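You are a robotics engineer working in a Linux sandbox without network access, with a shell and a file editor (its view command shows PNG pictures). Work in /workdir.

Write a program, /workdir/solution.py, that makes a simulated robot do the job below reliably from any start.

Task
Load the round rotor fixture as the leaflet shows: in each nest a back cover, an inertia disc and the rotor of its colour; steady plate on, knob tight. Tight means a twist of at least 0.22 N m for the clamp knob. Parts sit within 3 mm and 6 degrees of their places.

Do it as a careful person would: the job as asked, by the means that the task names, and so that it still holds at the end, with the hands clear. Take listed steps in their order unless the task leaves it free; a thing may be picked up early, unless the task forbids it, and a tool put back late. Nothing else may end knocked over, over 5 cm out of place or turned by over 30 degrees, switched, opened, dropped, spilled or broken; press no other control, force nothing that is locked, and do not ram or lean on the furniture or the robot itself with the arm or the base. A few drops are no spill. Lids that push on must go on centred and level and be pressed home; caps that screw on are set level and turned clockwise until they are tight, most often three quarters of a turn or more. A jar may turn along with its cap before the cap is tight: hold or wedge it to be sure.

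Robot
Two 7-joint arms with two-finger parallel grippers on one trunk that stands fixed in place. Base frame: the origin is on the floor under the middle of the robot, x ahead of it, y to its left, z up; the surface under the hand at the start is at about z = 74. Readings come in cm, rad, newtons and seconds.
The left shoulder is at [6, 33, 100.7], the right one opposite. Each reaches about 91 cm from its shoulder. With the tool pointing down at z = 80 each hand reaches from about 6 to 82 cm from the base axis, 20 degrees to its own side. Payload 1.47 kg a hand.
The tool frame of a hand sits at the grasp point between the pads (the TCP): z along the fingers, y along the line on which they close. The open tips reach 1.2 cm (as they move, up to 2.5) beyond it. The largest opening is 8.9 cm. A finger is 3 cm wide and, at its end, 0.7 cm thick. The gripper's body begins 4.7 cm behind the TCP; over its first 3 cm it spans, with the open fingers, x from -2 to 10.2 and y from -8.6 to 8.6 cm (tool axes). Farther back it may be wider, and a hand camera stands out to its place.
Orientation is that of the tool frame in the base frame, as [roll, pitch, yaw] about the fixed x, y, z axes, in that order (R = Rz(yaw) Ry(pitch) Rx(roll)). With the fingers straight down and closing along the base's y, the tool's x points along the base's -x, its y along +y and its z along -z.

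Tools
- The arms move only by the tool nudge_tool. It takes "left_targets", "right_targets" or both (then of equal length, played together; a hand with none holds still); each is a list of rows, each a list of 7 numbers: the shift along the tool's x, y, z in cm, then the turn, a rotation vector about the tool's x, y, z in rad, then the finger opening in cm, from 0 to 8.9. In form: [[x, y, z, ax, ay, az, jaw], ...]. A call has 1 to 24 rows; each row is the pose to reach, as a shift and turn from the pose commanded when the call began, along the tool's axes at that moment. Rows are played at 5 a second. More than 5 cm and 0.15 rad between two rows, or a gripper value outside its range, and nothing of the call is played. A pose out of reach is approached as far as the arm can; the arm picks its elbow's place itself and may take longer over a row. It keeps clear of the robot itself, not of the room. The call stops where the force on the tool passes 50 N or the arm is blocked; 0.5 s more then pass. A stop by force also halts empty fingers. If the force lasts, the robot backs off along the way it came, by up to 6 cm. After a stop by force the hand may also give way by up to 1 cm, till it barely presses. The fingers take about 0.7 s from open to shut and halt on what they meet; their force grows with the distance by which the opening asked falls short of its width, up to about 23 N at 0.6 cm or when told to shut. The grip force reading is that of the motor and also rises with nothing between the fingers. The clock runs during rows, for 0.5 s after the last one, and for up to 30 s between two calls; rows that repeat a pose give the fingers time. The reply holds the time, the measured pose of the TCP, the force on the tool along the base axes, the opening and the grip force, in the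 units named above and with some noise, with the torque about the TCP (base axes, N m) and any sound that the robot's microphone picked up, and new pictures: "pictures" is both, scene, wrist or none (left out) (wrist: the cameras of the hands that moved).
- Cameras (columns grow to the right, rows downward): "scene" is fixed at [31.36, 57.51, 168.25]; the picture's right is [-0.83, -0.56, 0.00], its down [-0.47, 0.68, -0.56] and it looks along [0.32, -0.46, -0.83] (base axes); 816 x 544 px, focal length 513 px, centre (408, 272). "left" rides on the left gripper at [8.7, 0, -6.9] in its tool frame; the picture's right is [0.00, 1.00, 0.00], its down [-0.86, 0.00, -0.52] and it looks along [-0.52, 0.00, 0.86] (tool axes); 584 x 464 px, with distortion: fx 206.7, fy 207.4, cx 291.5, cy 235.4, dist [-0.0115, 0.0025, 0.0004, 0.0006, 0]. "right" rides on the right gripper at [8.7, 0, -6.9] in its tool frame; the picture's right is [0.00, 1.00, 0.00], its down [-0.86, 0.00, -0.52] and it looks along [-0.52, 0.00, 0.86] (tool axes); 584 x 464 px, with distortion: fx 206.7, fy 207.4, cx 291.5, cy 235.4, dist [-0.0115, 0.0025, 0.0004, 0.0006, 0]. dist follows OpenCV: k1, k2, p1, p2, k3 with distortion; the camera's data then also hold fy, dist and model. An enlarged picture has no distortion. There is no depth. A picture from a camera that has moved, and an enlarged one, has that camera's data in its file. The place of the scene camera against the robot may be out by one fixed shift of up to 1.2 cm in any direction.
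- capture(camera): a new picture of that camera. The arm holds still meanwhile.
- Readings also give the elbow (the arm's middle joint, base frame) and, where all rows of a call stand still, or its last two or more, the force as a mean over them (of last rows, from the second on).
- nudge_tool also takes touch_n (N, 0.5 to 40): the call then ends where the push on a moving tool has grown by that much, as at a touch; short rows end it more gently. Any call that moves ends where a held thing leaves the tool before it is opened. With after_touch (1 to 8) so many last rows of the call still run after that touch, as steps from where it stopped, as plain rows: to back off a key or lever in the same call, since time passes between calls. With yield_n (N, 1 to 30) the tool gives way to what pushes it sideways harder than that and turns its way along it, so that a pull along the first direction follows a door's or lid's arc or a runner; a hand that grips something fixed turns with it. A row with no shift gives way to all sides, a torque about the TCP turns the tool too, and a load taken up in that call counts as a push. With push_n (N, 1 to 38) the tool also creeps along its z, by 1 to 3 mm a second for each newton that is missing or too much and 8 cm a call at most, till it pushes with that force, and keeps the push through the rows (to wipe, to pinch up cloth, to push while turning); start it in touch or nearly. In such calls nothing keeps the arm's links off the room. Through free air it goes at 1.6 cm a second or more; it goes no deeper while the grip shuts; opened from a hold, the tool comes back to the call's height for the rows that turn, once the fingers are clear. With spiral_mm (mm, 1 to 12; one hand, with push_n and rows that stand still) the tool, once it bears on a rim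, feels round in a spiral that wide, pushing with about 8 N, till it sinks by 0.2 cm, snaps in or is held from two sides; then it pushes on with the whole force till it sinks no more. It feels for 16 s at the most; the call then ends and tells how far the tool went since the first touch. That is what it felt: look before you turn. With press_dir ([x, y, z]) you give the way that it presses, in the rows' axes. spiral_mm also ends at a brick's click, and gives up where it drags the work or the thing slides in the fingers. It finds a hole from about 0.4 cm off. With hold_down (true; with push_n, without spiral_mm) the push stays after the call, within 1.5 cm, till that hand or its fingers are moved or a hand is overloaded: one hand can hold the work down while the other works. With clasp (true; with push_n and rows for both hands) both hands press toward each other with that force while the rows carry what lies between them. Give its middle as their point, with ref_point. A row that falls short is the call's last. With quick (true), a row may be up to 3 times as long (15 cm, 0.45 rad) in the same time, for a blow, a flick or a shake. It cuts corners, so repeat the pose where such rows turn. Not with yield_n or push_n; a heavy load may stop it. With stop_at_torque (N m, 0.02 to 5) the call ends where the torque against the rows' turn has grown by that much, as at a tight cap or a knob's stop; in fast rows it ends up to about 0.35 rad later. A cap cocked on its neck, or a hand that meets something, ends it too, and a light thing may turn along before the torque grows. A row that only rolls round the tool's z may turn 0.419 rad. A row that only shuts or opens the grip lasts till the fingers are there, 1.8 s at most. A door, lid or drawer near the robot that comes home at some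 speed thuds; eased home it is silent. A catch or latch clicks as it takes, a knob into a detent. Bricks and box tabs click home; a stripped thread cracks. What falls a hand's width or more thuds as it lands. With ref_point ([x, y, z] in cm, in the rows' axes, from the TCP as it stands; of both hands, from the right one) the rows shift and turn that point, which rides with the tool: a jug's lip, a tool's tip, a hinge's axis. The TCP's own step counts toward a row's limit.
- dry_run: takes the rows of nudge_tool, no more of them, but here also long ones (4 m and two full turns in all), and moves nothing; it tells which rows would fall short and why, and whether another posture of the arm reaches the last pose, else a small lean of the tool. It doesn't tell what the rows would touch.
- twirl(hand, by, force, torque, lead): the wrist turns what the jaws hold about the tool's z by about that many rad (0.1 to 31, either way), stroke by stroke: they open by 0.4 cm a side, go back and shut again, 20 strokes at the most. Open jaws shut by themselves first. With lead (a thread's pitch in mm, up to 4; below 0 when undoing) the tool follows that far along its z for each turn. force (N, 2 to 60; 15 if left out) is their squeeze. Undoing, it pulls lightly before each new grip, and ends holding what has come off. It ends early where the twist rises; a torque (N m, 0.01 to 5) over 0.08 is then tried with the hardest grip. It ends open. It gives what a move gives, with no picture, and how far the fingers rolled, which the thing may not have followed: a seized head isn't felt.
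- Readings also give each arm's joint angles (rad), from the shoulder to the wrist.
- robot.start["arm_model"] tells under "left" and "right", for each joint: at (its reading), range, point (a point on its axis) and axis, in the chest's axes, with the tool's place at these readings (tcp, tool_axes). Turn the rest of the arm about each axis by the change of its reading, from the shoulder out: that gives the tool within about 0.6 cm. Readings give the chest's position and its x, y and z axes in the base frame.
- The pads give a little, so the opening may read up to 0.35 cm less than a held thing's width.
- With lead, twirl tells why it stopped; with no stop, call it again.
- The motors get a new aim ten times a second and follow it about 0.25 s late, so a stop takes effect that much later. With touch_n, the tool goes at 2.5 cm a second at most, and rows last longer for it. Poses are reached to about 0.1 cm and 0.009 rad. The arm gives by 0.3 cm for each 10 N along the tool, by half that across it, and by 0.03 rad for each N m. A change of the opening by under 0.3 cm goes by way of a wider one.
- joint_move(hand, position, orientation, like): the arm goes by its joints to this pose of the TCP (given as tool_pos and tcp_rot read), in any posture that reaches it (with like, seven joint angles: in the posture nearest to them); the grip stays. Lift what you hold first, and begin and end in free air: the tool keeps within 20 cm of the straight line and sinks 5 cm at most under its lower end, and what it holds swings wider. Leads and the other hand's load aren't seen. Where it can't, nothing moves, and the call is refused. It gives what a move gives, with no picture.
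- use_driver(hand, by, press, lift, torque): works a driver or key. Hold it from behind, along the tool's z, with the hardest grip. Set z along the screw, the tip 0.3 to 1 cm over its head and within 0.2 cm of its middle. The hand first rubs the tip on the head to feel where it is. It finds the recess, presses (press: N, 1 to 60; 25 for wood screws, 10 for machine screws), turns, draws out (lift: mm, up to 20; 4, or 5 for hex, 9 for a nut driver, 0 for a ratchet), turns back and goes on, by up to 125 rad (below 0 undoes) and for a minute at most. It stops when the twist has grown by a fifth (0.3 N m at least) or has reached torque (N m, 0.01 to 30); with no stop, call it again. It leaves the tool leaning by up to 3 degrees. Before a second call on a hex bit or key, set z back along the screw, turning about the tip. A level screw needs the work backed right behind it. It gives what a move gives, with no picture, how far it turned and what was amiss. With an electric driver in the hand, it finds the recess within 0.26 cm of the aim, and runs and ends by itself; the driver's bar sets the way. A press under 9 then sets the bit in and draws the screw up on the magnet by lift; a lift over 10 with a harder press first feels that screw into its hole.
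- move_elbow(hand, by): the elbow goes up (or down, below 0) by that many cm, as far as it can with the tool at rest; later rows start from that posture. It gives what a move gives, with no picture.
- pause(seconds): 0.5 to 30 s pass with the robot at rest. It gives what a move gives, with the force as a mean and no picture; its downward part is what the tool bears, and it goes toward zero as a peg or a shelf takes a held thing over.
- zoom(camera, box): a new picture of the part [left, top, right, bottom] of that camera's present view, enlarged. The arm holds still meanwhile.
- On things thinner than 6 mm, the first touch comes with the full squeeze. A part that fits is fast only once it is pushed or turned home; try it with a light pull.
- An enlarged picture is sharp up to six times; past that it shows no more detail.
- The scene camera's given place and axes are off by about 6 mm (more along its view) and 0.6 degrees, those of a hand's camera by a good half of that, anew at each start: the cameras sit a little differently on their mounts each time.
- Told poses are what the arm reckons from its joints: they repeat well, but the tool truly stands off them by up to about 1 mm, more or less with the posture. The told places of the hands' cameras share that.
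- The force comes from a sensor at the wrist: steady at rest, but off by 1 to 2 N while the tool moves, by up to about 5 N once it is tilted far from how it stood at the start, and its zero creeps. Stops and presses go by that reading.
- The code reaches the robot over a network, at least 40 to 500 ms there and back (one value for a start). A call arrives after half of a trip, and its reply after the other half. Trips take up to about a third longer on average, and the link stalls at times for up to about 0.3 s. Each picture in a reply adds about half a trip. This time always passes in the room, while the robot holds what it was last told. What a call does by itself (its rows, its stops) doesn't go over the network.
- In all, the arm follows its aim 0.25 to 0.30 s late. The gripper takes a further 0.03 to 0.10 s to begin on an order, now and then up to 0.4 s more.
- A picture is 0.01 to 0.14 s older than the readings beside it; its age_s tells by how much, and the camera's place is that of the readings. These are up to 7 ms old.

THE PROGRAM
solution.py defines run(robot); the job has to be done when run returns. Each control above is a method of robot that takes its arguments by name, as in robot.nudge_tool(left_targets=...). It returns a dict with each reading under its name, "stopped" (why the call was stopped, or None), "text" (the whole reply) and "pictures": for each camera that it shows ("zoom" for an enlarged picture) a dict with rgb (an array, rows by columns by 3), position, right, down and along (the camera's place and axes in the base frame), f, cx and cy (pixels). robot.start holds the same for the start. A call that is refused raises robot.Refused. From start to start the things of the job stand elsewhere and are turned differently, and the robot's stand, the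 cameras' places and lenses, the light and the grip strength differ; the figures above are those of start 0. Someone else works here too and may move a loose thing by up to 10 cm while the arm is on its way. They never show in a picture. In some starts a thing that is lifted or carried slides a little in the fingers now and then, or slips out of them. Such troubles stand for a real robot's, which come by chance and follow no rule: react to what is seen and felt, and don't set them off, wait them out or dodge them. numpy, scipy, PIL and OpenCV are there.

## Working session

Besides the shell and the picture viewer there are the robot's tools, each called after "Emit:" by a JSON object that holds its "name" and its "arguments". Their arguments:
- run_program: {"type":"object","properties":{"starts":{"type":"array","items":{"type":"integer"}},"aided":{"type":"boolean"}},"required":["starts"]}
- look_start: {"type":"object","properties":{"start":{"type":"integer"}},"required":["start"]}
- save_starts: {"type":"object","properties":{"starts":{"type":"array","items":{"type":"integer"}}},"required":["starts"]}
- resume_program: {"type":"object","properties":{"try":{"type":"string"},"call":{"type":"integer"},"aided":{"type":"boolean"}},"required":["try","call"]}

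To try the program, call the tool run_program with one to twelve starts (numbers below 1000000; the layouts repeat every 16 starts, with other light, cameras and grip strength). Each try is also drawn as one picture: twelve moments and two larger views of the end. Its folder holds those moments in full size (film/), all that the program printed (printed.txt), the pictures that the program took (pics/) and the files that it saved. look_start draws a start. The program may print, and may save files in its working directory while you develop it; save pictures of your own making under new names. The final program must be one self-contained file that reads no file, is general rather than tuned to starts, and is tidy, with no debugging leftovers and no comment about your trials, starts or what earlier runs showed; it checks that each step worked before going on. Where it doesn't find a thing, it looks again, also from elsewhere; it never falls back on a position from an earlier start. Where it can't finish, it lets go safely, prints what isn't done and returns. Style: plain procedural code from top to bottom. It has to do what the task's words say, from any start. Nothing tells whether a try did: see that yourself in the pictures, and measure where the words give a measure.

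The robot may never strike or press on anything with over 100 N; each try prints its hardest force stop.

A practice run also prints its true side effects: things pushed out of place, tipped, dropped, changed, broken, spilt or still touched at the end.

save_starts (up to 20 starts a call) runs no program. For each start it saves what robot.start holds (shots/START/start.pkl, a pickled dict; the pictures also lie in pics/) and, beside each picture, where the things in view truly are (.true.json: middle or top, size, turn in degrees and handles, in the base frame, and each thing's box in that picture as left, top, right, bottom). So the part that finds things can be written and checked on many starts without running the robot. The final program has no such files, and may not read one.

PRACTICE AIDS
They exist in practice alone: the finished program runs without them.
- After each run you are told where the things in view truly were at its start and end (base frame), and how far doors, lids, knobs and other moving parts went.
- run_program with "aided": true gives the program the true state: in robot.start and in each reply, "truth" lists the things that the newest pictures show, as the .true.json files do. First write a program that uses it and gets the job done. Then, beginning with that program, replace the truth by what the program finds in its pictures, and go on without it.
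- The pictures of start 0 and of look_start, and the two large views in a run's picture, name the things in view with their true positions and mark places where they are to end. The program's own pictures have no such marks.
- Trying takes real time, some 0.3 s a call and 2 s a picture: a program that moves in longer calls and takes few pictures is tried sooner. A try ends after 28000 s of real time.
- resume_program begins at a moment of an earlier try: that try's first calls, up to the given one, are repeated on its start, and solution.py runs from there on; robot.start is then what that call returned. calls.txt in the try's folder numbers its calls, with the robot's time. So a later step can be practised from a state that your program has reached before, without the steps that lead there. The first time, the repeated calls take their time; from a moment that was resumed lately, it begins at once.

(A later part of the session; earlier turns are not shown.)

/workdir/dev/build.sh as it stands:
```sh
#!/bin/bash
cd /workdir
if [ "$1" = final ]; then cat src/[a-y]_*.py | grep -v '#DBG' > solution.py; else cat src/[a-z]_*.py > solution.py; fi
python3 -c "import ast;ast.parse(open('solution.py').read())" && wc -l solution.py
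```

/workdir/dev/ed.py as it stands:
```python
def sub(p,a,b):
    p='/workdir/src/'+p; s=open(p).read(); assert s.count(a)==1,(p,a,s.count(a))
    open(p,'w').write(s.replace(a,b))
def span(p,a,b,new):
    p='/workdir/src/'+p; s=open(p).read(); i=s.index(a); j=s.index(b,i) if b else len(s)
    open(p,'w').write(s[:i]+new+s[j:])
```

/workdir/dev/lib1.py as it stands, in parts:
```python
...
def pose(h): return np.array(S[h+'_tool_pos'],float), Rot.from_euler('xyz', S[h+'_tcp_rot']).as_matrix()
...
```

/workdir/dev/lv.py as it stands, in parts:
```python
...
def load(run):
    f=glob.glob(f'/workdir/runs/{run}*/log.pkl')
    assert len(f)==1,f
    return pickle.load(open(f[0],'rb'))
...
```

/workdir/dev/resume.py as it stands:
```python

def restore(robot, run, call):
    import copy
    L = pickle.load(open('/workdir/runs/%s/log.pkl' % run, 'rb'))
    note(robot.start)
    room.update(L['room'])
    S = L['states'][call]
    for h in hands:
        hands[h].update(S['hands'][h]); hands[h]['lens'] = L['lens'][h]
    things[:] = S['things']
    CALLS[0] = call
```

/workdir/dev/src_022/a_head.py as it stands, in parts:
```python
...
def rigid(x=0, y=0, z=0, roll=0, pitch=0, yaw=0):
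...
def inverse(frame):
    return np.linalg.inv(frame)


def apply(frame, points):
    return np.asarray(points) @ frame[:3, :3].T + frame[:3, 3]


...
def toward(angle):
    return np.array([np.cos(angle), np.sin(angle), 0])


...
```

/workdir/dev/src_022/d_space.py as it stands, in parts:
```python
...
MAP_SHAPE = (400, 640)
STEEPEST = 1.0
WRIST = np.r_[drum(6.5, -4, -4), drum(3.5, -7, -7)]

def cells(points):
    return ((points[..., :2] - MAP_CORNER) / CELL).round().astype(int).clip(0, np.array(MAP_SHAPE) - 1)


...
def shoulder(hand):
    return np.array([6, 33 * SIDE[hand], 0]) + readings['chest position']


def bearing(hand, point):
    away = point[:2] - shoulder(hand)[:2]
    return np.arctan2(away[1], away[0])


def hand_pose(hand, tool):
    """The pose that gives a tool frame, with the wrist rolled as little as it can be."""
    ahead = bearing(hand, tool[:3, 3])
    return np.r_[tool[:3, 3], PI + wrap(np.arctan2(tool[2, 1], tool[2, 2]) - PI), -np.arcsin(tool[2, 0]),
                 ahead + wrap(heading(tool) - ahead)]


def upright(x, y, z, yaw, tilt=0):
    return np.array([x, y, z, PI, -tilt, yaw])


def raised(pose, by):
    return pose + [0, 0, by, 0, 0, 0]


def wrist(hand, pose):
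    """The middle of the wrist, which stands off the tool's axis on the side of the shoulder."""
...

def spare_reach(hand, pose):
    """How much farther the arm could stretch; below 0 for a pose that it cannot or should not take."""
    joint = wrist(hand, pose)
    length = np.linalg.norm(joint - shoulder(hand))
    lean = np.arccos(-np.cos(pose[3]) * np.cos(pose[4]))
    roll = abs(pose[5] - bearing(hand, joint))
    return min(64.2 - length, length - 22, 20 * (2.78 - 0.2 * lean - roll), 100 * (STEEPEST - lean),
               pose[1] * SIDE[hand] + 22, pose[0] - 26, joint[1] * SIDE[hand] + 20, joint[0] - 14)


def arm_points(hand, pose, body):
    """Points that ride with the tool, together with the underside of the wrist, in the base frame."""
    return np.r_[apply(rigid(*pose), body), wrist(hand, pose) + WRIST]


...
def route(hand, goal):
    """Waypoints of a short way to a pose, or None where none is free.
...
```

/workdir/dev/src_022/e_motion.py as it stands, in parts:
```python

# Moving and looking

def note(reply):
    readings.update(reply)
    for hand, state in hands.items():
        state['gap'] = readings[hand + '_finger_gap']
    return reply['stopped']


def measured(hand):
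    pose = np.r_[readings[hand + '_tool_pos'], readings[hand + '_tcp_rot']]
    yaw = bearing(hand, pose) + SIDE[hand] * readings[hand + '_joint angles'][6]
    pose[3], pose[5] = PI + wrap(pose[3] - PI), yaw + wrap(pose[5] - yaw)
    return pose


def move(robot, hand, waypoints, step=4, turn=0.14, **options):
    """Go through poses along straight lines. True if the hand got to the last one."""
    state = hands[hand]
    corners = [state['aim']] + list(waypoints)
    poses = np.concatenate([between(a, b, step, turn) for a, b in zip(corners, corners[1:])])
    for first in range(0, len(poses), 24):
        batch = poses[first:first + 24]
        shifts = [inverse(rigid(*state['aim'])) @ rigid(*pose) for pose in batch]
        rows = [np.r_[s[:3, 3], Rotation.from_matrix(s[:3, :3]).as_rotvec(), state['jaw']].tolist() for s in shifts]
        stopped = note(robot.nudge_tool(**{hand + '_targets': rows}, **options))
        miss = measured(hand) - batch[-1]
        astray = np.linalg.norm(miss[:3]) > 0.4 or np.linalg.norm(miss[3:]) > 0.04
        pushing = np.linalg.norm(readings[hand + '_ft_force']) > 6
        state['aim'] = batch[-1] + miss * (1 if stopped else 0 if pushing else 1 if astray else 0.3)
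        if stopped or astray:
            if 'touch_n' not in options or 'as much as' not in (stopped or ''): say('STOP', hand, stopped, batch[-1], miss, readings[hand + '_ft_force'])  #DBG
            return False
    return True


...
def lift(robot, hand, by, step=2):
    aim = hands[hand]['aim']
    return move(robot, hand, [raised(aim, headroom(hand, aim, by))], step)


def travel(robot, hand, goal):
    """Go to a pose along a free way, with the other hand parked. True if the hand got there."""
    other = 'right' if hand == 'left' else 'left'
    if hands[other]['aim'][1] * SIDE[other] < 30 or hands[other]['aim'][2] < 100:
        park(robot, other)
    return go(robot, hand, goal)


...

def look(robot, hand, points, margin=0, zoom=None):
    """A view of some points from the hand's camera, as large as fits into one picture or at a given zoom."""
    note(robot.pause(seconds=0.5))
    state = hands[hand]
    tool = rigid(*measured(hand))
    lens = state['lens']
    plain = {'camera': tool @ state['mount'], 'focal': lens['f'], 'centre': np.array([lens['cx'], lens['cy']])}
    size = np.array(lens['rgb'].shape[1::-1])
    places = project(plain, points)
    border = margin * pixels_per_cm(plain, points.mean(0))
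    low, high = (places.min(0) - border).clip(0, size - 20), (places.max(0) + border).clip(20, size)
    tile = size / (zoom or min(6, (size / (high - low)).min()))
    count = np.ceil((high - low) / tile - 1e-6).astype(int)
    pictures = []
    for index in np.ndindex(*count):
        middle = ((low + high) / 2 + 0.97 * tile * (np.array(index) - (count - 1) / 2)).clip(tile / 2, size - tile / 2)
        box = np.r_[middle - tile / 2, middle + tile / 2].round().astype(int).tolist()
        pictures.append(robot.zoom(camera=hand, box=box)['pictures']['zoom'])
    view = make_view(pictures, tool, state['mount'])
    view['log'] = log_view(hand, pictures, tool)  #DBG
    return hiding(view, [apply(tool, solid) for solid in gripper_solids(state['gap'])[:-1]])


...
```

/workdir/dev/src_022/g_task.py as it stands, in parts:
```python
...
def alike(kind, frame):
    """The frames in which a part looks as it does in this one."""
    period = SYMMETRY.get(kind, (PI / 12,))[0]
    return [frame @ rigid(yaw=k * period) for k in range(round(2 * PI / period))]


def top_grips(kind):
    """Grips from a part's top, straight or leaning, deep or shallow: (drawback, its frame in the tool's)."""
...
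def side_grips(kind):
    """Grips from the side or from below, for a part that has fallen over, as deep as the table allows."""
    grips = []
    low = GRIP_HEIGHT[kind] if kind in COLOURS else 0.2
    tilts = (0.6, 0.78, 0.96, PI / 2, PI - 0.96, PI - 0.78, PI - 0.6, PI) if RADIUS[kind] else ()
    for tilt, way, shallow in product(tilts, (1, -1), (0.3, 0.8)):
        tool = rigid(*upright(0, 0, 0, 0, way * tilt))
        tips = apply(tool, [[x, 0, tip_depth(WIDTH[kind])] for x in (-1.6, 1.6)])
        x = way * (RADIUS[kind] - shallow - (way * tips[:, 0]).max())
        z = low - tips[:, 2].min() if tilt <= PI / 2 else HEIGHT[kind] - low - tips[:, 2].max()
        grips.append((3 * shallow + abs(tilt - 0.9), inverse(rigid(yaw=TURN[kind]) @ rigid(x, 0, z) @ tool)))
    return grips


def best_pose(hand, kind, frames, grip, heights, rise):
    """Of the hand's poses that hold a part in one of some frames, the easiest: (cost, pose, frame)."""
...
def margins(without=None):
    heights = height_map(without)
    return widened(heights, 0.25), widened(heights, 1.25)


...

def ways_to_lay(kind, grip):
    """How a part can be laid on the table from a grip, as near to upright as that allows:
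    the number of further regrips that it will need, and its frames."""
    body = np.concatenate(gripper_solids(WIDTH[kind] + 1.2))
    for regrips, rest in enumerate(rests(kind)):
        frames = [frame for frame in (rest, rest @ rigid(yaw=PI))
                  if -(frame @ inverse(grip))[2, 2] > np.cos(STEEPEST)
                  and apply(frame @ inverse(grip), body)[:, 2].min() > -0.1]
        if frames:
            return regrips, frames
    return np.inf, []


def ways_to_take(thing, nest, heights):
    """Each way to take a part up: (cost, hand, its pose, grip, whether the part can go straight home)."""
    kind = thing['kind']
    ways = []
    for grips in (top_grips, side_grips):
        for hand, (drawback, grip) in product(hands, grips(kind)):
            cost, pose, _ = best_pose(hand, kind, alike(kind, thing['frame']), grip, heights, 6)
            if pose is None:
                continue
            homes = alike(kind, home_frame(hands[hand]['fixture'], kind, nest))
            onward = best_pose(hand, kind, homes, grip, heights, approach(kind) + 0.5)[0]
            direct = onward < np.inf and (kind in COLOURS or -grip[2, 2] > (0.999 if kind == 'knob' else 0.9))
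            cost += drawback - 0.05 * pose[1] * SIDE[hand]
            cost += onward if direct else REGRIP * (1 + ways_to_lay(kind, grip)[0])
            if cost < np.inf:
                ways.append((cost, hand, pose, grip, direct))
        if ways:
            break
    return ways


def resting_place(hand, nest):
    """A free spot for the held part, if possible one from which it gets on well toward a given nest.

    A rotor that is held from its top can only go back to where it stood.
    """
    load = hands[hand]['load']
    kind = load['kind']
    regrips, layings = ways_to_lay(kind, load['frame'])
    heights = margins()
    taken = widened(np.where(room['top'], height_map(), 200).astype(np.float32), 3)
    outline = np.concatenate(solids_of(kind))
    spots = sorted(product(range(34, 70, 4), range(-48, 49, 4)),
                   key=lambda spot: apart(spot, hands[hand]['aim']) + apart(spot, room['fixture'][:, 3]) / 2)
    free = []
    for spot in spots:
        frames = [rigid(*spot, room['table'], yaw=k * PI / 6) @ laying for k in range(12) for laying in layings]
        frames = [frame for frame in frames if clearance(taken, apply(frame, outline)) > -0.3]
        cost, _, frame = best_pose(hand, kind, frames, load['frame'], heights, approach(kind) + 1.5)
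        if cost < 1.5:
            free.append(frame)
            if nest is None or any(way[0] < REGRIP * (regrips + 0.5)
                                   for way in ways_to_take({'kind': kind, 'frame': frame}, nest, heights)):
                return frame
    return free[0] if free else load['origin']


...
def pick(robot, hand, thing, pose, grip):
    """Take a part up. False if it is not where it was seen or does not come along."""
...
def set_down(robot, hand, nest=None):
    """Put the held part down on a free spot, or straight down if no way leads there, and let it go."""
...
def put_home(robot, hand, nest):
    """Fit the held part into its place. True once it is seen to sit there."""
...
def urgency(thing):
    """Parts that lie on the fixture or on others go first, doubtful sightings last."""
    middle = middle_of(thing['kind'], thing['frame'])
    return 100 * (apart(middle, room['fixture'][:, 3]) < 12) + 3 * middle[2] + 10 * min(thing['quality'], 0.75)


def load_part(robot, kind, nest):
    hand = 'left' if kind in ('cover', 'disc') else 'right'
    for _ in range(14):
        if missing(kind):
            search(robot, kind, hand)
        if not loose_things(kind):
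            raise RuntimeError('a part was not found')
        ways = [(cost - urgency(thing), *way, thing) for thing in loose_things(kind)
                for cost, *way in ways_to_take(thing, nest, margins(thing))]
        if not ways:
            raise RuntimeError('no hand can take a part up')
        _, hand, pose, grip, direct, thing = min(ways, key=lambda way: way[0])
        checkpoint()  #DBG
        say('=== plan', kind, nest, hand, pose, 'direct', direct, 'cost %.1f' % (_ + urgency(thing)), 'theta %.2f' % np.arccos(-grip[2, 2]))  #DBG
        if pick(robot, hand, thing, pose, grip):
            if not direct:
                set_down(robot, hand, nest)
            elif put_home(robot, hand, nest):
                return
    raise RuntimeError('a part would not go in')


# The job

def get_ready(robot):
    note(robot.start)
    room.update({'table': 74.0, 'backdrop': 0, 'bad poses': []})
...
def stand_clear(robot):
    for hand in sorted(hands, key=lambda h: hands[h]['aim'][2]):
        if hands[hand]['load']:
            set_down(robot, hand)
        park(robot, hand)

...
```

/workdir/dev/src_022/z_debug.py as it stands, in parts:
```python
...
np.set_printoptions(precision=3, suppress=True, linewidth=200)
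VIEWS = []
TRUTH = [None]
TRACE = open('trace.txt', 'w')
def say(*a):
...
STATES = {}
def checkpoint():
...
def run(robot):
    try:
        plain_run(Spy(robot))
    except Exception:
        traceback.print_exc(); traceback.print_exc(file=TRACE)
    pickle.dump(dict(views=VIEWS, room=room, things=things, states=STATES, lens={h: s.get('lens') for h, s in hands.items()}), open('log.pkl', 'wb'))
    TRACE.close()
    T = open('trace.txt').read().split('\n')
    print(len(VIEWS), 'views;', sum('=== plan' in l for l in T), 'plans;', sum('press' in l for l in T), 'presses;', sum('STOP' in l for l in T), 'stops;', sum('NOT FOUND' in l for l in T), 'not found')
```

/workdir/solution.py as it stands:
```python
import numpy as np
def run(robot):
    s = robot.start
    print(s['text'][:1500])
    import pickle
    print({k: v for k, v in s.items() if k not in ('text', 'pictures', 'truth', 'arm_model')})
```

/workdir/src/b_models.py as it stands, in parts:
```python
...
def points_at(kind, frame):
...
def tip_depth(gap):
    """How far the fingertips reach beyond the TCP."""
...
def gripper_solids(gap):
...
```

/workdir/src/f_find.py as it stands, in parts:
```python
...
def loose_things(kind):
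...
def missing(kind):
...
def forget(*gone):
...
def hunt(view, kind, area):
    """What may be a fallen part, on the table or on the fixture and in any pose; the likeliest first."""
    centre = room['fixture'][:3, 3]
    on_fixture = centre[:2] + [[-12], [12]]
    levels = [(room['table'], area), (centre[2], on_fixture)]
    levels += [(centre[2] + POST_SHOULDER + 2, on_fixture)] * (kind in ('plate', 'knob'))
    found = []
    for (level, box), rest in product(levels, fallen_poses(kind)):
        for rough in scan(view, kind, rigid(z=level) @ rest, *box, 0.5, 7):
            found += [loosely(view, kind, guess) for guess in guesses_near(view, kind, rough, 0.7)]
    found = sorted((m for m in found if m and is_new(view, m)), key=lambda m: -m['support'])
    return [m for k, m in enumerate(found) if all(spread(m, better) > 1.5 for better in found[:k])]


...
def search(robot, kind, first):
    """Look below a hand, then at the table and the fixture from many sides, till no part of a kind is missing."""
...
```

```bash
cd /workdir; cat > /tmp/e.py <<'EOF'
exec(open('/workdir/dev/ed.py').read())
sub('f_find.py','''    levels = [(room['table'], area), (centre[2], on_fixture)]
''','''    levels = [(room['table'], area), (centre[2], on_fixture), (centre[2] + HEIGHT['cover'], on_fixture)]
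''')
span('d_space.py','def spare_reach(','def arm_points(','''def wrist_bend(hand, pose, joint):
    """The sine of the angle by which the tool points below the line of the forearm, with the elbow up."""
    line_out = joint - shoulder(hand)
    length = np.linalg.norm(line_out)
    corner = np.arccos(min(1, (length ** 2 + FOREARM ** 2 - UPPER_ARM ** 2) / (2 * length * FOREARM)))
    dip = corner + 0.22 - np.arcsin(line_out[2] / length)
    return -rigid(*pose)[:3, 2] @ (np.sin(dip) * toward(bearing(hand, joint)) + np.cos(dip) * UP)


def spare_reach(hand, pose):
    """How much farther the arm could stretch; below 0 for a pose that it cannot or should not take."""
    joint = wrist(hand, pose)
    length = np.linalg.norm(joint - shoulder(hand))
    lean = np.arccos(-np.cos(pose[3]) * np.cos(pose[4]))
    roll = abs(pose[5] - bearing(hand, joint))
    return min(64.2 - length, length - 22, 20 * (2.78 - 0.2 * lean - roll), 100 * (STEEPEST - lean),
               20 * (wrist_bend(hand, pose, joint) - 0.15),
               pose[1] * SIDE[hand] + 22, pose[0] - 26, joint[1] * SIDE[hand] + 20, joint[0] - 14)


''')
sub('d_space.py','STEEPEST = 1.0\n','UPPER_ARM, FOREARM = 29.3, 35.1\nSTEEPEST = 1.0\n')
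span('e_motion.py','def travel(','def look(','''def twisted(hand):
    """Whether the wrist has bent through to its other side, where its joints soon come to their ends."""
    angles = readings[hand + '_joint angles']
    return angles[5] < 0 or abs(angles[4]) > 1.8


def travel(robot, hand, goal):
    """Go to a pose along a free way, with the other hand parked. True if the hand got there."""
    other = 'right' if hand == 'left' else 'left'
    if hands[other]['aim'][1] * SIDE[other] < 30 or hands[other]['aim'][2] < 100:
        park(robot, other)
    if twisted(hand) and not hands[hand]['load']:
        park(robot, hand)
    return go(robot, hand, goal)


def go(robot, hand, goal):
    way = route(hand, goal)
    say('go', hand, goal, 'via', *([w[:3].round(0) for w in way[:-1]] if way else ['NO ROUTE']))  #DBG
    return way is not None and move(robot, hand, way, 2.5 if hands[hand]['load'] else 4)


def park(robot, hand):
    """Take an empty hand to its own side of the table, with the arm in its usual posture."""
    state = hands[hand]
    goal = upright(34, 44 * SIDE[hand], 106, 0)
    for _ in range(8):
        if not twisted(hand) and go(robot, hand, goal) and not twisted(hand):
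            return
        if state['aim'][2] > 103 and state['aim'][0] < 65:
            say('NOTE joint move', hand, readings[hand + '_joint angles'])  #DBG
            note(robot.joint_move(hand=hand, position=goal[:3].tolist(), orientation=goal[3:].tolist(),
                                  like=robot.start[hand + '_joint angles'][:6] + [0]))
            state['aim'] = measured(hand)
        else:
            move(robot, hand, [raised(state['aim'], 5) - [3 * (state['aim'][2] > 93 and state['aim'][0] > 45), 0, 0, 0, 0, 0]])
    raise RuntimeError(f'the {hand} hand finds no way out')


''')
sub('e_motion.py','''        if stopped or astray:
''','''        JOINTS.append((hand, measured(hand), readings[hand + '_joint angles']))  #DBG
        if stopped or astray:
''')
sub('e_motion.py',"readings[hand + '_ft_force'])  #DBG","readings[hand + '_ft_force'], readings[hand + '_joint angles'])  #DBG")
sub('z_debug.py','VIEWS = []','VIEWS = []\nJOINTS = []')
sub('z_debug.py','states=STATES,','states=STATES, joints=JOINTS,')
sub('g_task.py','''    tilts = (0.6, 0.78, 0.96, PI / 2, PI - 0.96, PI - 0.78, PI - 0.6, PI) if RADIUS[kind] else ()
''','''    tilts = np.r_[0.6, 0.78, 0.96, np.linspace(1.2, PI - 1.2, 5), PI - [0.96, 0.78, 0.6, 0.36, 0.18, 0]]
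''')
EOF
python3 /tmp/e.py; sed -n '/^def side_grips/,/^def best_pose/p' src/g_task.py
```

```text
def side_grips(kind):
    """Grips from the side or from below, for a part that has fallen over, as deep as the table allows."""
    grips = []
    low = GRIP_HEIGHT[kind] if kind in COLOURS else 0.2
    tilts = np.r_[0.6, 0.78, 0.96, np.linspace(1.2, PI - 1.2, 5), PI - [0.96, 0.78, 0.6, 0.36, 0.18, 0]]
    for tilt, way, shallow in product(tilts, (1, -1), (0.3, 0.8)):
        tool = rigid(*upright(0, 0, 0, 0, way * tilt))
        tips = apply(tool, [[x, 0, tip_depth(WIDTH[kind])] for x in (-1.6, 1.6)])
        x = way * (RADIUS[kind] - shallow - (way * tips[:, 0]).max())
        z = low - tips[:, 2].min() if tilt <= PI / 2 else HEIGHT[kind] - low - tips[:, 2].max()
        grips.append((3 * shallow + abs(tilt - 0.9), inverse(rigid(yaw=TURN[kind]) @ rigid(x, 0, z) @ tool)))
    return grips


def best_pose(hand, kind, frames, grip, heights, rise):
```

```bash
cd /workdir; cat > /tmp/e.py <<'EOF'
exec(open('/workdir/dev/ed.py').read())
sub('g_task.py','''product(tilts, (1, -1), (0.3, 0.8)):''','''product(tilts if RADIUS[kind] else (), (1, -1), (0.3, 0.8, 1.2)):''')
EOF
python3 /tmp/e.py; cat > /tmp/p.py <<'EOF'
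__name__='x'
exec(open('/workdir/dev/lv.py').read())
for run,kind,nest in [('022_start8','knob',0),('022_start15','yellow',0)]:
    L=load(run); room.update(L['room']); things[:]=L['things']
    S=L['states'][max(L['states'])]
    for h in hands: hands[h].update(S['hands'][h])
    th=loose_things(kind)[0]; H=margins(th)
    t0=time.time(); ways=ways_to_take(th,nest,H); print(run,len(ways),'%.1fs'%(time.time()-t0),[(round(w[0],1),w[1],w[2].round(2),w[4]) for w in sorted(ways,key=lambda w:w[0])[:3]])
    body=np.concatenate(gripper_solids(WIDTH[kind]+1.2)); R=[]
    for hand,(d,g) in product(hands,top_grips(kind)+side_grips(kind)):
        for f in alike(kind,th['frame']):
            p=hand_pose(hand,f@inverse(g)); sp=min(spare_reach(hand,p),spare_reach(hand,raised(p,6)))
            if sp>0:
                pts=arm_points(hand,p,body); i=cells(pts); c=pts[:,2]-H[0][i[:,0],i[:,1]]
                R.append((c.min(),hand,p.round(2),pts[c.argmin()].round(1)))
    for r in sorted(R,key=lambda r:-r[0])[:4]: print('   ',r)
    im=((H[0]-74)*14).clip(0,255).astype(np.uint8); im=cv2.applyColorMap(im,cv2.COLORMAP_JET)
    for c in cells(points_at(kind,th['frame'])): im[c[0],c[1]]=255
    cv2.imwrite('/tmp/%s.png'%run,cv2.resize(im[::-1,::-1][40:300,180:500],None,fx=2,fy=2))
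cv2.imwrite('/tmp/a.png',np.hstack([cv2.imread('/tmp/022_start8.png'),cv2.imread('/tmp/022_start15.png')]))
EOF
python3 /tmp/p.py
```

```text
Traceback (most recent call last):
  File "/tmp/p.py", line 8, in <module>
    t0=time.time(); ways=ways_to_take(th,nest,H); print(run,len(ways),'%.1fs'%(time.time()-t0),[(round(w[0],1),w[1],w[2].round(2),w[4]) for w in sorted(ways,key=lambda w:w[0])[:3]])
                         ~~~~~~~~~~~~^^^^^^^^^^^
  File "<string>", line 89, in ways_to_take
  File "<string>", line 34, in side_grips
TypeError: unsupported operand type(s) for -: 'float' and 'list'
```

View /tmp/a.png

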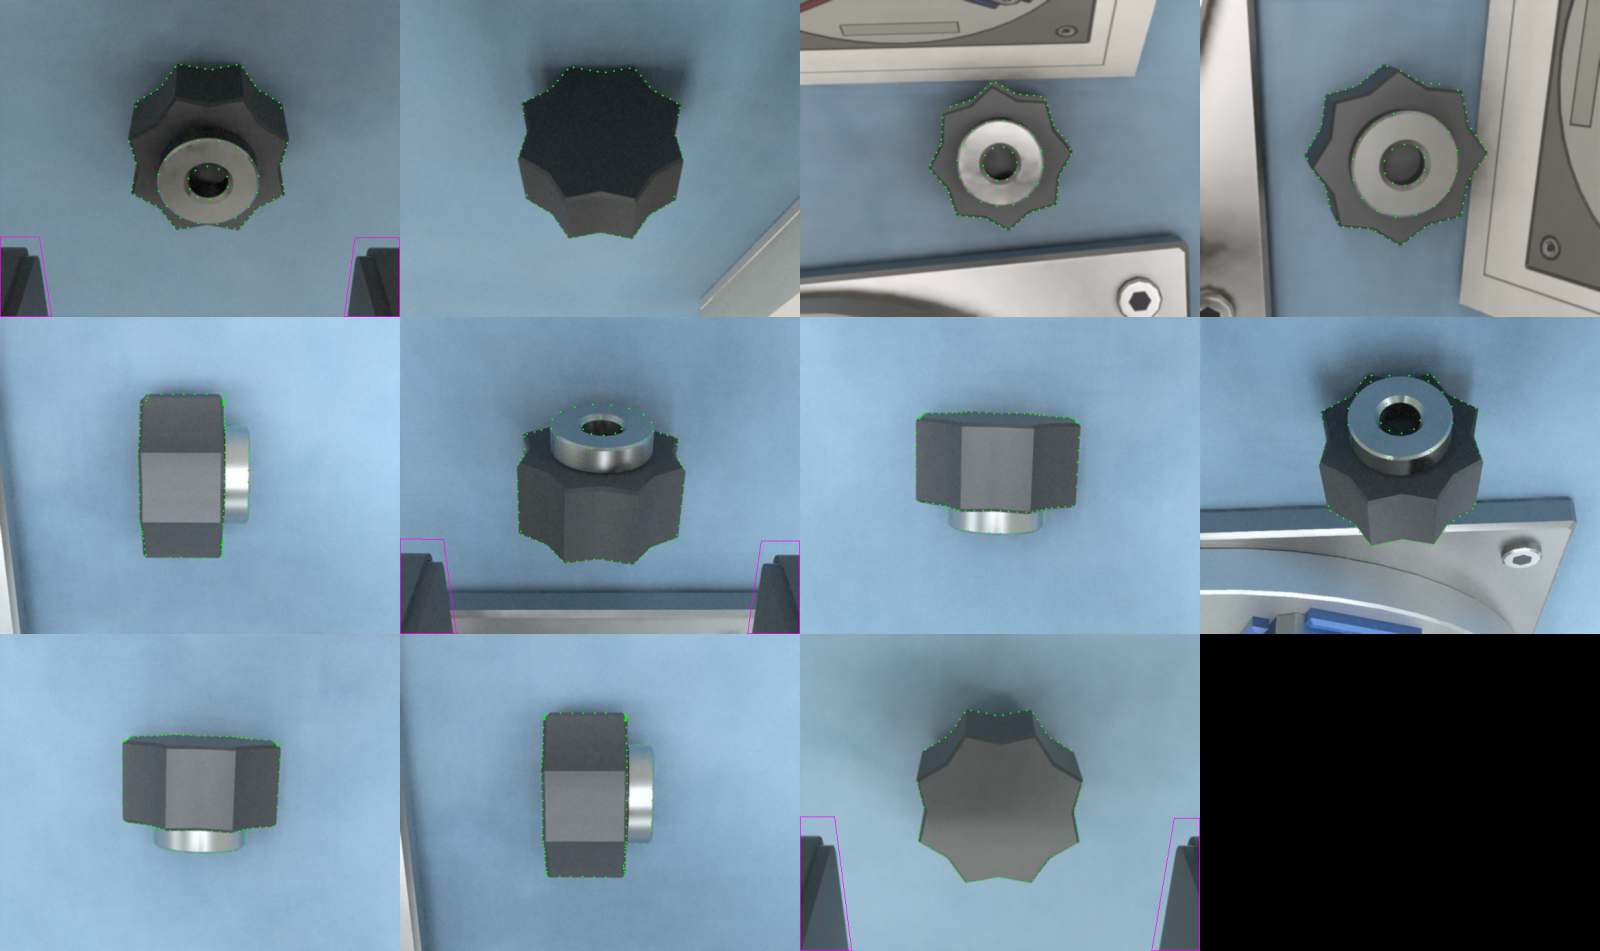

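```bash
cd /workdir; sed -i 's/PI - \[0.96, 0.78, 0.6, 0.36, 0.18, 0\]\]/PI - np.array([0.96, 0.78, 0.6, 0.36, 0.18, 0])]/' src/g_task.py; python3 /tmp/p.py
```

```text
022_start8 0 0.6s []
    (np.float64(-0.723347242473821), 'right', array([ 77.38, -10.81,  77.01,   3.14,  -0.18,  -0.38]), array([ 75.2, -13.2,  74.4]))
    (np.float64(-0.723482999025137), 'right', array([ 76.91, -10.62,  77.01,   3.14,  -0.18,  -0.38]), array([ 75. , -12.4,  74.4]))
    (np.float64(-0.7235394484834643), 'right', array([ 76.54, -10.48,  77.01,   3.14,  -0.18,  -0.38]), array([ 74.6, -12.2,  74.4]))
    (np.float64(-0.7239689932228117), 'right', array([ 76.92, -11.44,  77.01,   3.14,  -0.18,   0.41]), array([74.7, -9.1, 74.4]))
022_start15 0 0.8s []
    (np.float64(-0.46083538330810825), 'right', array([ 67.94, -14.82,  77.8 ,   3.31,  -0.16,   0.06]), array([ 66.9, -16.3,  74.7]))
    (np.float64(-0.46420425713063196), 'right', array([ 67.57, -14.88,  77.96,   3.32,  -0.34,   0.02]), array([ 67.1, -16.3,  74.7]))
    (np.float64(-0.4716827119415399), 'left', array([ 67.22, -14.92,  78.02,   2.94,   0.58,  -3.17]), array([ 67.4, -16.3,  74.7]))
    (np.float64(-0.4716827119415399), 'left', array([ 67.22, -14.92,  78.02,   3.35,  -0.58,  -0.03]), array([ 67.4, -16.3,  74.7]))
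```

```bash
cd /workdir; cat > /tmp/e.py <<'EOF'
exec(open('/workdir/dev/ed.py').read())
span('g_task.py','def side_grips(','def best_pose(','''def side_grips(kind):
    """Grips from the side or from below for a part that has fallen over, stopping short of its far side and end."""
    if kind == 'plate':
        return []
    grips = []
    tilts = np.r_[0.6, 0.78, 0.96, np.linspace(1.2, PI - 1.2, 5), PI - np.array([0.96, 0.78, 0.6, 0.36, 0.18, 0])]
    for tilt, way, (side, end) in product(tilts, (1, -1), ((0.3, 0.2), (0.8, 0.2), (1.15, 0.2), (0.3, 1.1))):
        tool = rigid(*upright(0, 0, 0, 0, way * tilt))
        tips = apply(tool, [[x, 0, tip_depth(WIDTH[kind])] for x in (-1.6, 1.6)])
        x = way * (RADIUS[kind] - side - (way * tips[:, 0]).max())
        if kind in COLOURS:
            z = GRIP_HEIGHT[kind] + end - tips[:, 2].min()
        else:
            z = end - tips[:, 2].min() if tilt <= PI / 2 else HEIGHT[kind] - end - tips[:, 2].max()
        grips.append((3 * (side + end) + abs(tilt - 0.9), inverse(rigid(yaw=TURN[kind]) @ rigid(x, 0, z) @ tool)))
    return grips


''')
span('g_task.py','def load_part(','# The job','''def load_part(robot, kind, nest):
    hand = 'left' if kind in ('cover', 'disc') else 'right'
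    dead_ends = 0
    for _ in range(20):
        if missing(kind):
            search(robot, kind, hand)
        ways = [(cost - urgency(thing), *way, thing) for thing in loose_things(kind)
                for cost, *way in ways_to_take(thing, nest, margins(thing))]
        if not ways:
            dead_ends += 1
            if dead_ends > 2:
                raise RuntimeError('no hand can take a part up' if loose_things(kind) else 'a part was not found')
            forget(*loose_things(kind))
            continue
        _, hand, pose, grip, direct, thing = min(ways, key=lambda way: way[0])
        checkpoint()  #DBG
        say('=== plan', kind, nest, hand, pose, 'direct', direct, 'cost %.1f' % (_ + urgency(thing)), 'theta %.2f' % np.arccos(-grip[2, 2]))  #DBG
        if pick(robot, hand, thing, pose, grip):
            if not direct:
                set_down(robot, hand, nest)
            elif put_home(robot, hand, nest):
                return
    raise RuntimeError('a part would not go in')


''')
EOF
python3 /tmp/e.py; python3 /tmp/p.py;  sed -n '/NOTE dropped knob/,$p' runs/022_start18/trace.txt | grep -v " go \|seen \|checkp\|base \|line up\|hunt\|twirl" | cut -c1-150
```

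```text
022_start8 2 0.5s [(np.float64(67.5), 'right', array([ 77.06, -11.39,  78.07,   3.14,  -0.36,   0.41]), False), (np.float64(68.6), 'right', array([ 77.38, -11.25,  77.91,   3.14,  -0.18,   0.41]), False)]
    (np.float64(0.17665274466064318), 'right', array([ 77.38, -10.81,  77.91,   3.14,  -0.18,  -0.38]), array([ 75.2, -13.2,  75.3]))
    (np.float64(0.1699136771442511), 'right', array([ 77.06, -11.39,  78.07,   3.14,  -0.36,   0.41]), array([75.2, -8.8, 75.3]))
    (np.float64(0.03850437825434483), 'right', array([ 77.38, -11.25,  77.91,   3.14,  -0.18,   0.41]), array([ 80.4, -13.3,  75.9]))
    (np.float64(-0.20468381652048606), 'right', array([ 77.43, -12.21,  78.14,   3.14,   0.6 ,  -1.95]), array([ 80.3, -13.3,  75.3]))
022_start15 0 1.0s []
    (np.float64(-0.42302757959365067), 'right', array([ 68.61, -14.09,  77.77,   3.05,   0.21,   0.07]), array([ 69.5, -12.4,  74.8]))
    (np.float64(-0.5059270872680202), 'right', array([ 67.74, -14.83,  77.76,   3.31,  -0.16,   0.06]), array([ 66.7, -16.3,  74.7]))
    (np.float64(-0.5092959610905439), 'right', array([ 67.37, -14.89,  77.92,   3.32,  -0.34,   0.02]), array([ 66.9, -16.3,  74.7]))
    (np.float64(-0.5167744159014518), 'left', array([ 67.02, -14.93,  77.98,   2.94,   0.58,  -3.17]), array([ 67.2, -16.3,  74.7]))
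564 NOTE dropped knob share 0.70 at [ 63.9 -21.6  93.7] fixture [63.5 -4.5 76.6]
573 === plan knob 0 right [ 59.796 -20.625  76.995   3.142   0.      0.018] direct True cost -1.0 theta 0.00
583   #50 pick knob q 0.91 at [ 59.73 -20.73  76.38] off [-0.12  0.02  2.37] [-3.141  0.005  0.   ] ERR [ 0.13 -0.03 -0.02]
583 === plan knob 0 right [ 58.679 -21.814  76.917   3.142  -0.96    0.8  ] direct False cost 41.2 theta 2.18
589   #51 pick knob q 0.92 at [ 59.73 -20.71  76.39] off [-0.   -0.02 -0.01] [ 0.     0.    -0.001] ERR [ 0.13 -0.01 -0.01]
593 gripped knob right gap 3.49 err [-0.014  0.004  0.015] [0.6, -0.6, 1.7]
597 STOP right stopped in row 7 (right hand): the held thing left the tool; the commanded pose is now the measured one [ 59.537 -23.113  81.95    3.14
597 set down knob [ 58.97  -22.     77.25    3.148  -0.387   0.698] False
598 STOP right None [ 58.97  -22.     81.94    3.148  -0.387   0.698] [ 0.01  -0.36  -0.19   0.001  0.003  0.002] [0.0, -0.3, 0.3]
605 === plan knob 0 right [ 58.393 -26.803  76.995   3.142   0.     -0.088] direct True cost -1.3 theta 0.00
616   #53 pick knob q 0.94 at [ 58.4  -26.91  76.38] off [-0.03 -0.1   2.38] [-3.142  0.005  0.   ] ERR [ 0.1  -0.11 -0.02]
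616 === plan knob 0 right [ 56.898 -26.77   76.919   3.141  -0.96   -0.092] direct False cost 40.9 theta 2.18
622   #54 pick knob q 0.86 at [ 58.38 -26.9   76.39] off [-0.02  0.01 -0.01] [ 0.  0. -0.] ERR [ 0.08 -0.1  -0.01]
626 gripped knob right gap 3.49 err [ 0.011 -0.043  0.029] [-0.5, 0.3, -0.3]
638 lower knob 0 [ 0.021 -0.001 -0.052] [1.1, 1.4, 0.8] 3.49
638 set down knob [ 59.539 -23.109  77.232   3.141   0.615   0.524] True
640 === plan knob 0 right [ 56.383 -24.956  77.157   3.137  -0.787   0.529] direct False cost 19.8 theta 0.78
646   #55 pick knob q 0.86 at [ 59.16 -23.37  75.72] off [ 0.02 -0.01 -0.1 ] [-0.001 -0.    -0.   ] ERR [0.12 0.03 0.03]
652 gripped knob right gap 3.49 err [0.02  0.006 0.018] [-0.1, -0.2, 0.6]
662 lower knob 0 [-0.01  0.04 -0.02] [0.1, -0.6, 1.6] 3.49
662 set down knob [ 56.49  -24.88   77.18    3.142  -0.794   0.524] True
664 === plan knob 0 right [ 56.456 -24.852  77.152   3.138  -0.787   0.528] direct False cost 19.8 theta 0.78
668   #56 pick knob q 0.86 at [ 59.19 -23.34  75.72] off [ 0.04 -0.05 -0.03] [-0.005 -0.002 -0.   ] ERR [ 0.05 -0.04  0.02]
674 gripped knob right gap 3.49 err [ 0.006 -0.029  0.013] [0.0, -0.1, 0.8]
684 === plan knob 0 right [ 57.928 -24.474  77.004   3.142  -0.      0.374] direct True cost -1.2 theta 0.00
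695   #58 pick knob q 0.96 at [ 57.96 -24.46  73.99] off [ 0.03  0.01 -0.03] [-0.  0.  0.] ERR [ 0.06 -0.06 -0.01]
700 gripped knob right gap 3.49 err [-0.019 -0.026  0.023] [0.2, 0.2, 0.1]
707   #59 held knob q 1.00 at [63.56 -4.47 91.18] off [-0.01 -0.   -1.03] [0.001 0.001 0.002] ERR [ 0.06  0.03 -0.02]
709   #60 held knob q 1.00 at [63.61 -4.54 92.21] off [-0. -0.  0.] [ 0.     0.002 -0.001] ERR [ 0.11 -0.04 -0.09]
715 lower knob 0 [-0.008  0.014  0.722] [0.2, 0.1, 0.0] 3.49
888   #61 placed knob q 0.80 at [63.61 -4.48 88.96] off [ 0.01  0.03 -0.03] [-0.    0.   -0.39] ERR [ 0.11  0.02 -0.04]
```

```bash
cd /workdir; cat > /tmp/e.py <<'EOF'
exec(open('/workdir/dev/ed.py').read())
sub('g_task.py','def ways_to_lay(kind, grip):','def ways_to_lay(kind, grip, margin):')
sub('g_task.py','[:, 2].min() > -0.1]','[:, 2].min() > margin]')
sub('g_task.py','ways_to_lay(kind, grip)[0]','ways_to_lay(kind, grip, 0.15)[0]')
sub('g_task.py',"ways_to_lay(kind, load['frame'])","ways_to_lay(kind, load['frame'], -0.1)")
EOF
python3 /tmp/e.py; dev/build.sh; cat dev/resume.py >> solution.py; cat >> solution.py <<'EOF'
def plain_run(robot):
    restore(robot, '022_start3', 136)
    load_part(robot, 'cover', 2)
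    stand_clear(robot)
EOF
sed -i "s/like=robot.start\[hand + '_joint angles'\]\[:6\] + \[0\]/like=[0.15, -0.67, -0.37, 2.3, -0.23, 1.46, 0]/" solution.py; python3 - <<'EOF'
import pickle,glob
for f in sorted(glob.glob('/workdir/shots/*/start.pkl'))[:6]:
    s=pickle.load(open(f,'rb')); print(s['left_joint angles'],s['right_joint angles'])
EOF
```

```text
1516 solution.py
[1.19, -0.457, -0.463, 1.85, -0.199, 1.702, -2.402] [1.227, -0.469, -0.482, 1.784, -0.215, 1.775, -2.396]
[1.147, -0.386, -0.431, 1.778, -0.161, 1.716, -2.423] [-0.562, -0.244, -0.206, 1.81, -0.049, 1.571, 2.379]
[1.459, -0.756, -0.78, 2.065, -0.508, 1.656, -2.351] [-0.876, -0.264, 0.215, 1.92, 0.056, 1.48, 2.466]
[1.178, -0.421, -0.454, 1.778, -0.182, 1.742, -2.414] [1.004, -0.3, -0.325, 1.682, -0.096, 1.744, -2.468]
[1.096, -0.347, -0.394, 1.798, -0.131, 1.665, -2.429] [1.227, -0.469, -0.482, 1.789, -0.215, 1.77, -2.393]
[1.215, -0.602, -0.499, 2.094, -0.274, 1.588, -2.356] [-0.864, -0.258, 0.185, 1.894, 0.049, 1.501, 2.454]
```

Emit:
{"name": "resume_program", "arguments": {"try": "022_start3", "call": 136}}

```text
start 3: the program ran to its end; ended at 313 s after 9 calls; force stops 0; side effects: none; picture: runs/024_start3/film.png
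truly, at the start (base frame, cm): small back cover middle [52.7, 20.4, 74.9], turned -72.0 degrees; small inertia disc middle [42.1, 5.7, 74.7], turned -45.0 degrees; red banded short rotor middle [70.1, -34.1, 80.8], turned -82.0 degrees; small back cover middle [43.2, 18.9, 74.9], turned -112.0 degrees; small inertia disc middle [63.5, 20.9, 74.7], turned -109.0 degrees; yellow banded short rotor middle [68.5, -22.2, 80.8], turned -82.0 degrees; small back cover middle [49.3, 32.2, 74.9], turned -88.0 degrees; small inertia disc middle [63.5, 39.3, 74.7], turned 121.0 degrees; blue banded short rotor middle [69.3, -28.1, 80.8], turned -82.0 degrees; steady plate middle [36.9, -12.8, 75.1], turned 145.0 degrees; clamp knob middle [48.5, -36.0, 75.2], turned 3.0 degrees; short rotor holder middle [69.3, -28.1, 75.4], turned -82.0 degrees
truly, at the end (base frame, cm): small back cover middle [55.2, 6.3, 77.5], turned 30.0 degrees; small inertia disc middle [42.1, 5.7, 74.7], turned -45.0 degrees; red banded short rotor middle [70.1, -34.1, 80.8], turned -82.0 degrees; small back cover middle [34.0, 3.9, 74.9], turned 90.0 degrees; small inertia disc middle [63.5, 20.9, 74.7], turned -109.0 degrees; yellow banded short rotor middle [68.5, -22.2, 80.8], turned -82.0 degrees; small back cover middle [65.2, 0.5, 77.5], turned -90.0 degrees; small inertia disc middle [63.5, 39.3, 74.7], turned 121.0 degrees; blue banded short rotor middle [69.3, -28.1, 80.8], turned -82.0 degrees; steady plate middle [36.9, -12.8, 75.1], turned 145.0 degrees; clamp knob middle [48.5, -36.0, 75.2], turned 3.0 degrees
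Traceback (most recent call last):
  File "solution.py", line 1510, in run
    plain_run(Spy(robot))
    ~~~~~~~~~^^^^^^^^^^^^
  File "solution.py", line 1530, in plain_run
    load_part(robot, 'cover', 2)
    ~~~~~~~~~^^^^^^^^^^^^^^^^^^^
  File "solution.py", line 1401, in load_part
    if pick(robot, hand, thing, pose, grip):
       ~~~~^^^^^^^^^^^^^^^^^^^^^^^^^^^^^^^^
  File "solution.py", line 1176, in pick
    if not travel(robot, hand, raised(pose, headroom(hand, pose, above + 1))):
           ~~~~~~^^^^^^^^^^^^^^^^^^^^^^^^^^^^^^^^^^^^^^^^^^^^^^^^^^^^^^^^^^^^
  File "solution.py", line 677, in travel
    park(robot, hand)
    ~~~~^^^^^^^^^^^^^
  File "solution.py", line 701, in park
    raise RuntimeError(f'the {hand} hand finds no way out')
RuntimeError: the left hand finds no way out
0 views; 1 plans; 0 presses; 4 stops; 0 not found
```

```bash
cd /workdir; cat runs/024_start3/trace.txt | cut -c1-260 | head -12
```

```text
302 checkpoint 136
302 === plan cover 2 left [33.975  3.537 76.846  3.142  0.001 -1.572] direct True cost 2.6 theta 0.00
310 STOP left None [ 34.021   3.548 105.563   3.143   0.005  -1.576] [-0.121  0.042 -4.313  0.002 -0.008  0.009] [-0.3, 0.4, 0.0] [-0.099, 0.962, 1.754, 1.672, 2.194, -1.66, -3.051]
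311 STOP left None [ 33.9     3.59  106.25    3.145  -0.003  -1.567] [-0.17  -0.06  -4.3    0.002 -0.001  0.008] [-0.5, 0.1, 0.3] [-0.099, 0.929, 1.742, 1.653, 2.222, -1.655, -3.06]
312 STOP left None [ 33.73    3.53  106.95    3.147  -0.004  -1.559] [-0.24   0.08  -4.37   0.01  -0.007  0.   ] [-0.4, 0.1, -0.2] [-0.108, 0.916, 1.759, 1.658, 2.225, -1.656, -3.054]
313 STOP left None [ 33.49    3.61  107.58    3.157  -0.011  -1.559] [-0.07  0.01 -4.6   0.    0.   -0.  ] [-0.7, 0.2, -0.2] [-0.105, 0.913, 1.763, 1.649, 2.229, -1.663, -3.054]
Traceback (most recent call last):
  File "solution.py", line 1510, in run
    plain_run(Spy(robot))
    ~~~~~~~~~^^^^^^^^^^^^
  File "solution.py", line 1530, in plain_run
    load_part(robot, 'cover', 2)
```

```bash
cd /workdir; cat > /tmp/e.py <<'EOF'
exec(open('/workdir/dev/ed.py').read())
span('e_motion.py','def park(','def look(','''def park(robot, hand):
    """Take an empty hand to its own side of the table, with the arm in its usual posture."""
    state = hands[hand]
    goal = upright(34, 44 * SIDE[hand], 106, 0)
    for _ in range(3):
        if not twisted(hand) and go(robot, hand, goal) and not twisted(hand):
            return
        lift(robot, hand, 4)
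    lift(robot, hand, goal[2] - state['aim'][2])
    if state['aim'][2] < room['table'] + 24:
        raise RuntimeError(f'the {hand} hand finds no way out')
    say('NOTE joint move', hand, readings[hand + '_joint angles'])  #DBG
    note(robot.joint_move(hand=hand, position=goal[:3].tolist(), orientation=goal[3:].tolist(), like=USUAL_POSTURE))
    state['aim'] = measured(hand)


''')
sub('e_motion.py','''# Moving and looking
''','''# Moving and looking

USUAL_POSTURE = [0, -0.6, 0, 2.2, 0, 1.5, 0]

''')
EOF
python3 /tmp/e.py; dev/build.sh; cat dev/resume.py >> solution.py; cat >> solution.py <<'EOF'
def plain_run(robot):
    restore(robot, '022_start3', 136)
    load_part(robot, 'cover', 2)
    stand_clear(robot)
EOF
```

```text
1518 solution.py
```

Emit:
{"name": "resume_program", "arguments": {"try": "022_start3", "call": 136}}

```text
start 3: the program ran to its end; ended at 349 s after 25 calls; force stops 0; side effects: none; picture: runs/025_start3/film.png
truly, at the start (base frame, cm): small back cover middle [52.7, 20.4, 74.9], turned -72.0 degrees; small inertia disc middle [42.1, 5.7, 74.7], turned -45.0 degrees; red banded short rotor middle [70.1, -34.1, 80.8], turned -82.0 degrees; small back cover middle [43.2, 18.9, 74.9], turned -112.0 degrees; small inertia disc middle [63.5, 20.9, 74.7], turned -109.0 degrees; yellow banded short rotor middle [68.5, -22.2, 80.8], turned -82.0 degrees; small back cover middle [49.3, 32.2, 74.9], turned -88.0 degrees; small inertia disc middle [63.5, 39.3, 74.7], turned 121.0 degrees; blue banded short rotor middle [69.3, -28.1, 80.8], turned -82.0 degrees; steady plate middle [36.9, -12.8, 75.1], turned 145.0 degrees; clamp knob middle [48.5, -36.0, 75.2], turned 3.0 degrees; short rotor holder middle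 [69.3, -28.1, 75.4], turned -82.0 degrees
truly, at the end (base frame, cm): small back cover middle [55.2, 6.3, 77.5], turned 30.0 degrees; small inertia disc middle [42.1, 5.7, 74.7], turned -45.0 degrees; red banded short rotor middle [70.1, -34.1, 80.8], turned -82.0 degrees; small back cover middle [55.3, -5.2, 77.5], turned 60.0 degrees; small inertia disc middle [63.5, 20.9, 74.7], turned -109.0 degrees; yellow banded short rotor middle [68.5, -22.2, 80.8], turned -82.0 degrees; small back cover middle [65.2, 0.5, 77.5], turned -90.0 degrees; small inertia disc middle [63.5, 39.3, 74.7], turned 121.0 degrees; blue banded short rotor middle [69.3, -28.1, 80.8], turned -82.0 degrees; steady plate middle [36.9, -12.8, 75.1], turned 145.0 degrees; clamp knob middle [48.5, -36.0, 75.2], turned 3.0 degrees
3 views; 1 plans; 0 presses; 1 stops; 0 not found
```

```bash
cd /workdir; ls; ls src dev; wc -l src/*; cat dev/build.sh; ls runs 2>/dev/null | tail -5; ls -d */ 
```

```text
dev
pics
runs
shots
show_truth.py
solution.py
src
start0
dev:
build.sh
collect.py
drops.py
ed.py
events.py
exp_reach.py
fallback_019.py
lay.py
lib0.py
lib1.py
lv.py
meas0.py
meas1.py
meas2.py
meas3.py
meas4.py
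meas5.py
ortho.py
resume.py
sheet.py
src_019
src_022
t_cal.py
t_common.py
t_hunt.py
t_hunt2.py
t_reg.py
t_shape.py
t_shape2.py
t_shape3.py
t_step.py
t_survey.py
vis0.py

src:
a_head.py
b_models.py
c_vision.py
d_space.py
e_motion.py
f_find.py
g_task.py
z_debug.py
   81 src/a_head.py
  228 src/b_models.py
  158 src/c_vision.py
  149 src/d_space.py
  127 src/e_motion.py
  266 src/f_find.py
  452 src/g_task.py
   57 src/z_debug.py
 1518 total
#!/bin/bash
cd /workdir
if [ "$1" = final ]; then cat src/[a-y]_*.py | grep -v '#DBG' > solution.py; else cat src/[a-z]_*.py > solution.py; fi
python3 -c "import ast;ast.parse(open('solution.py').read())" && wc -l solution.py
022_start7
022_start8
023_start3
024_start3
025_start3
dev/
pics/
runs/
shots/
src/
start0/
```

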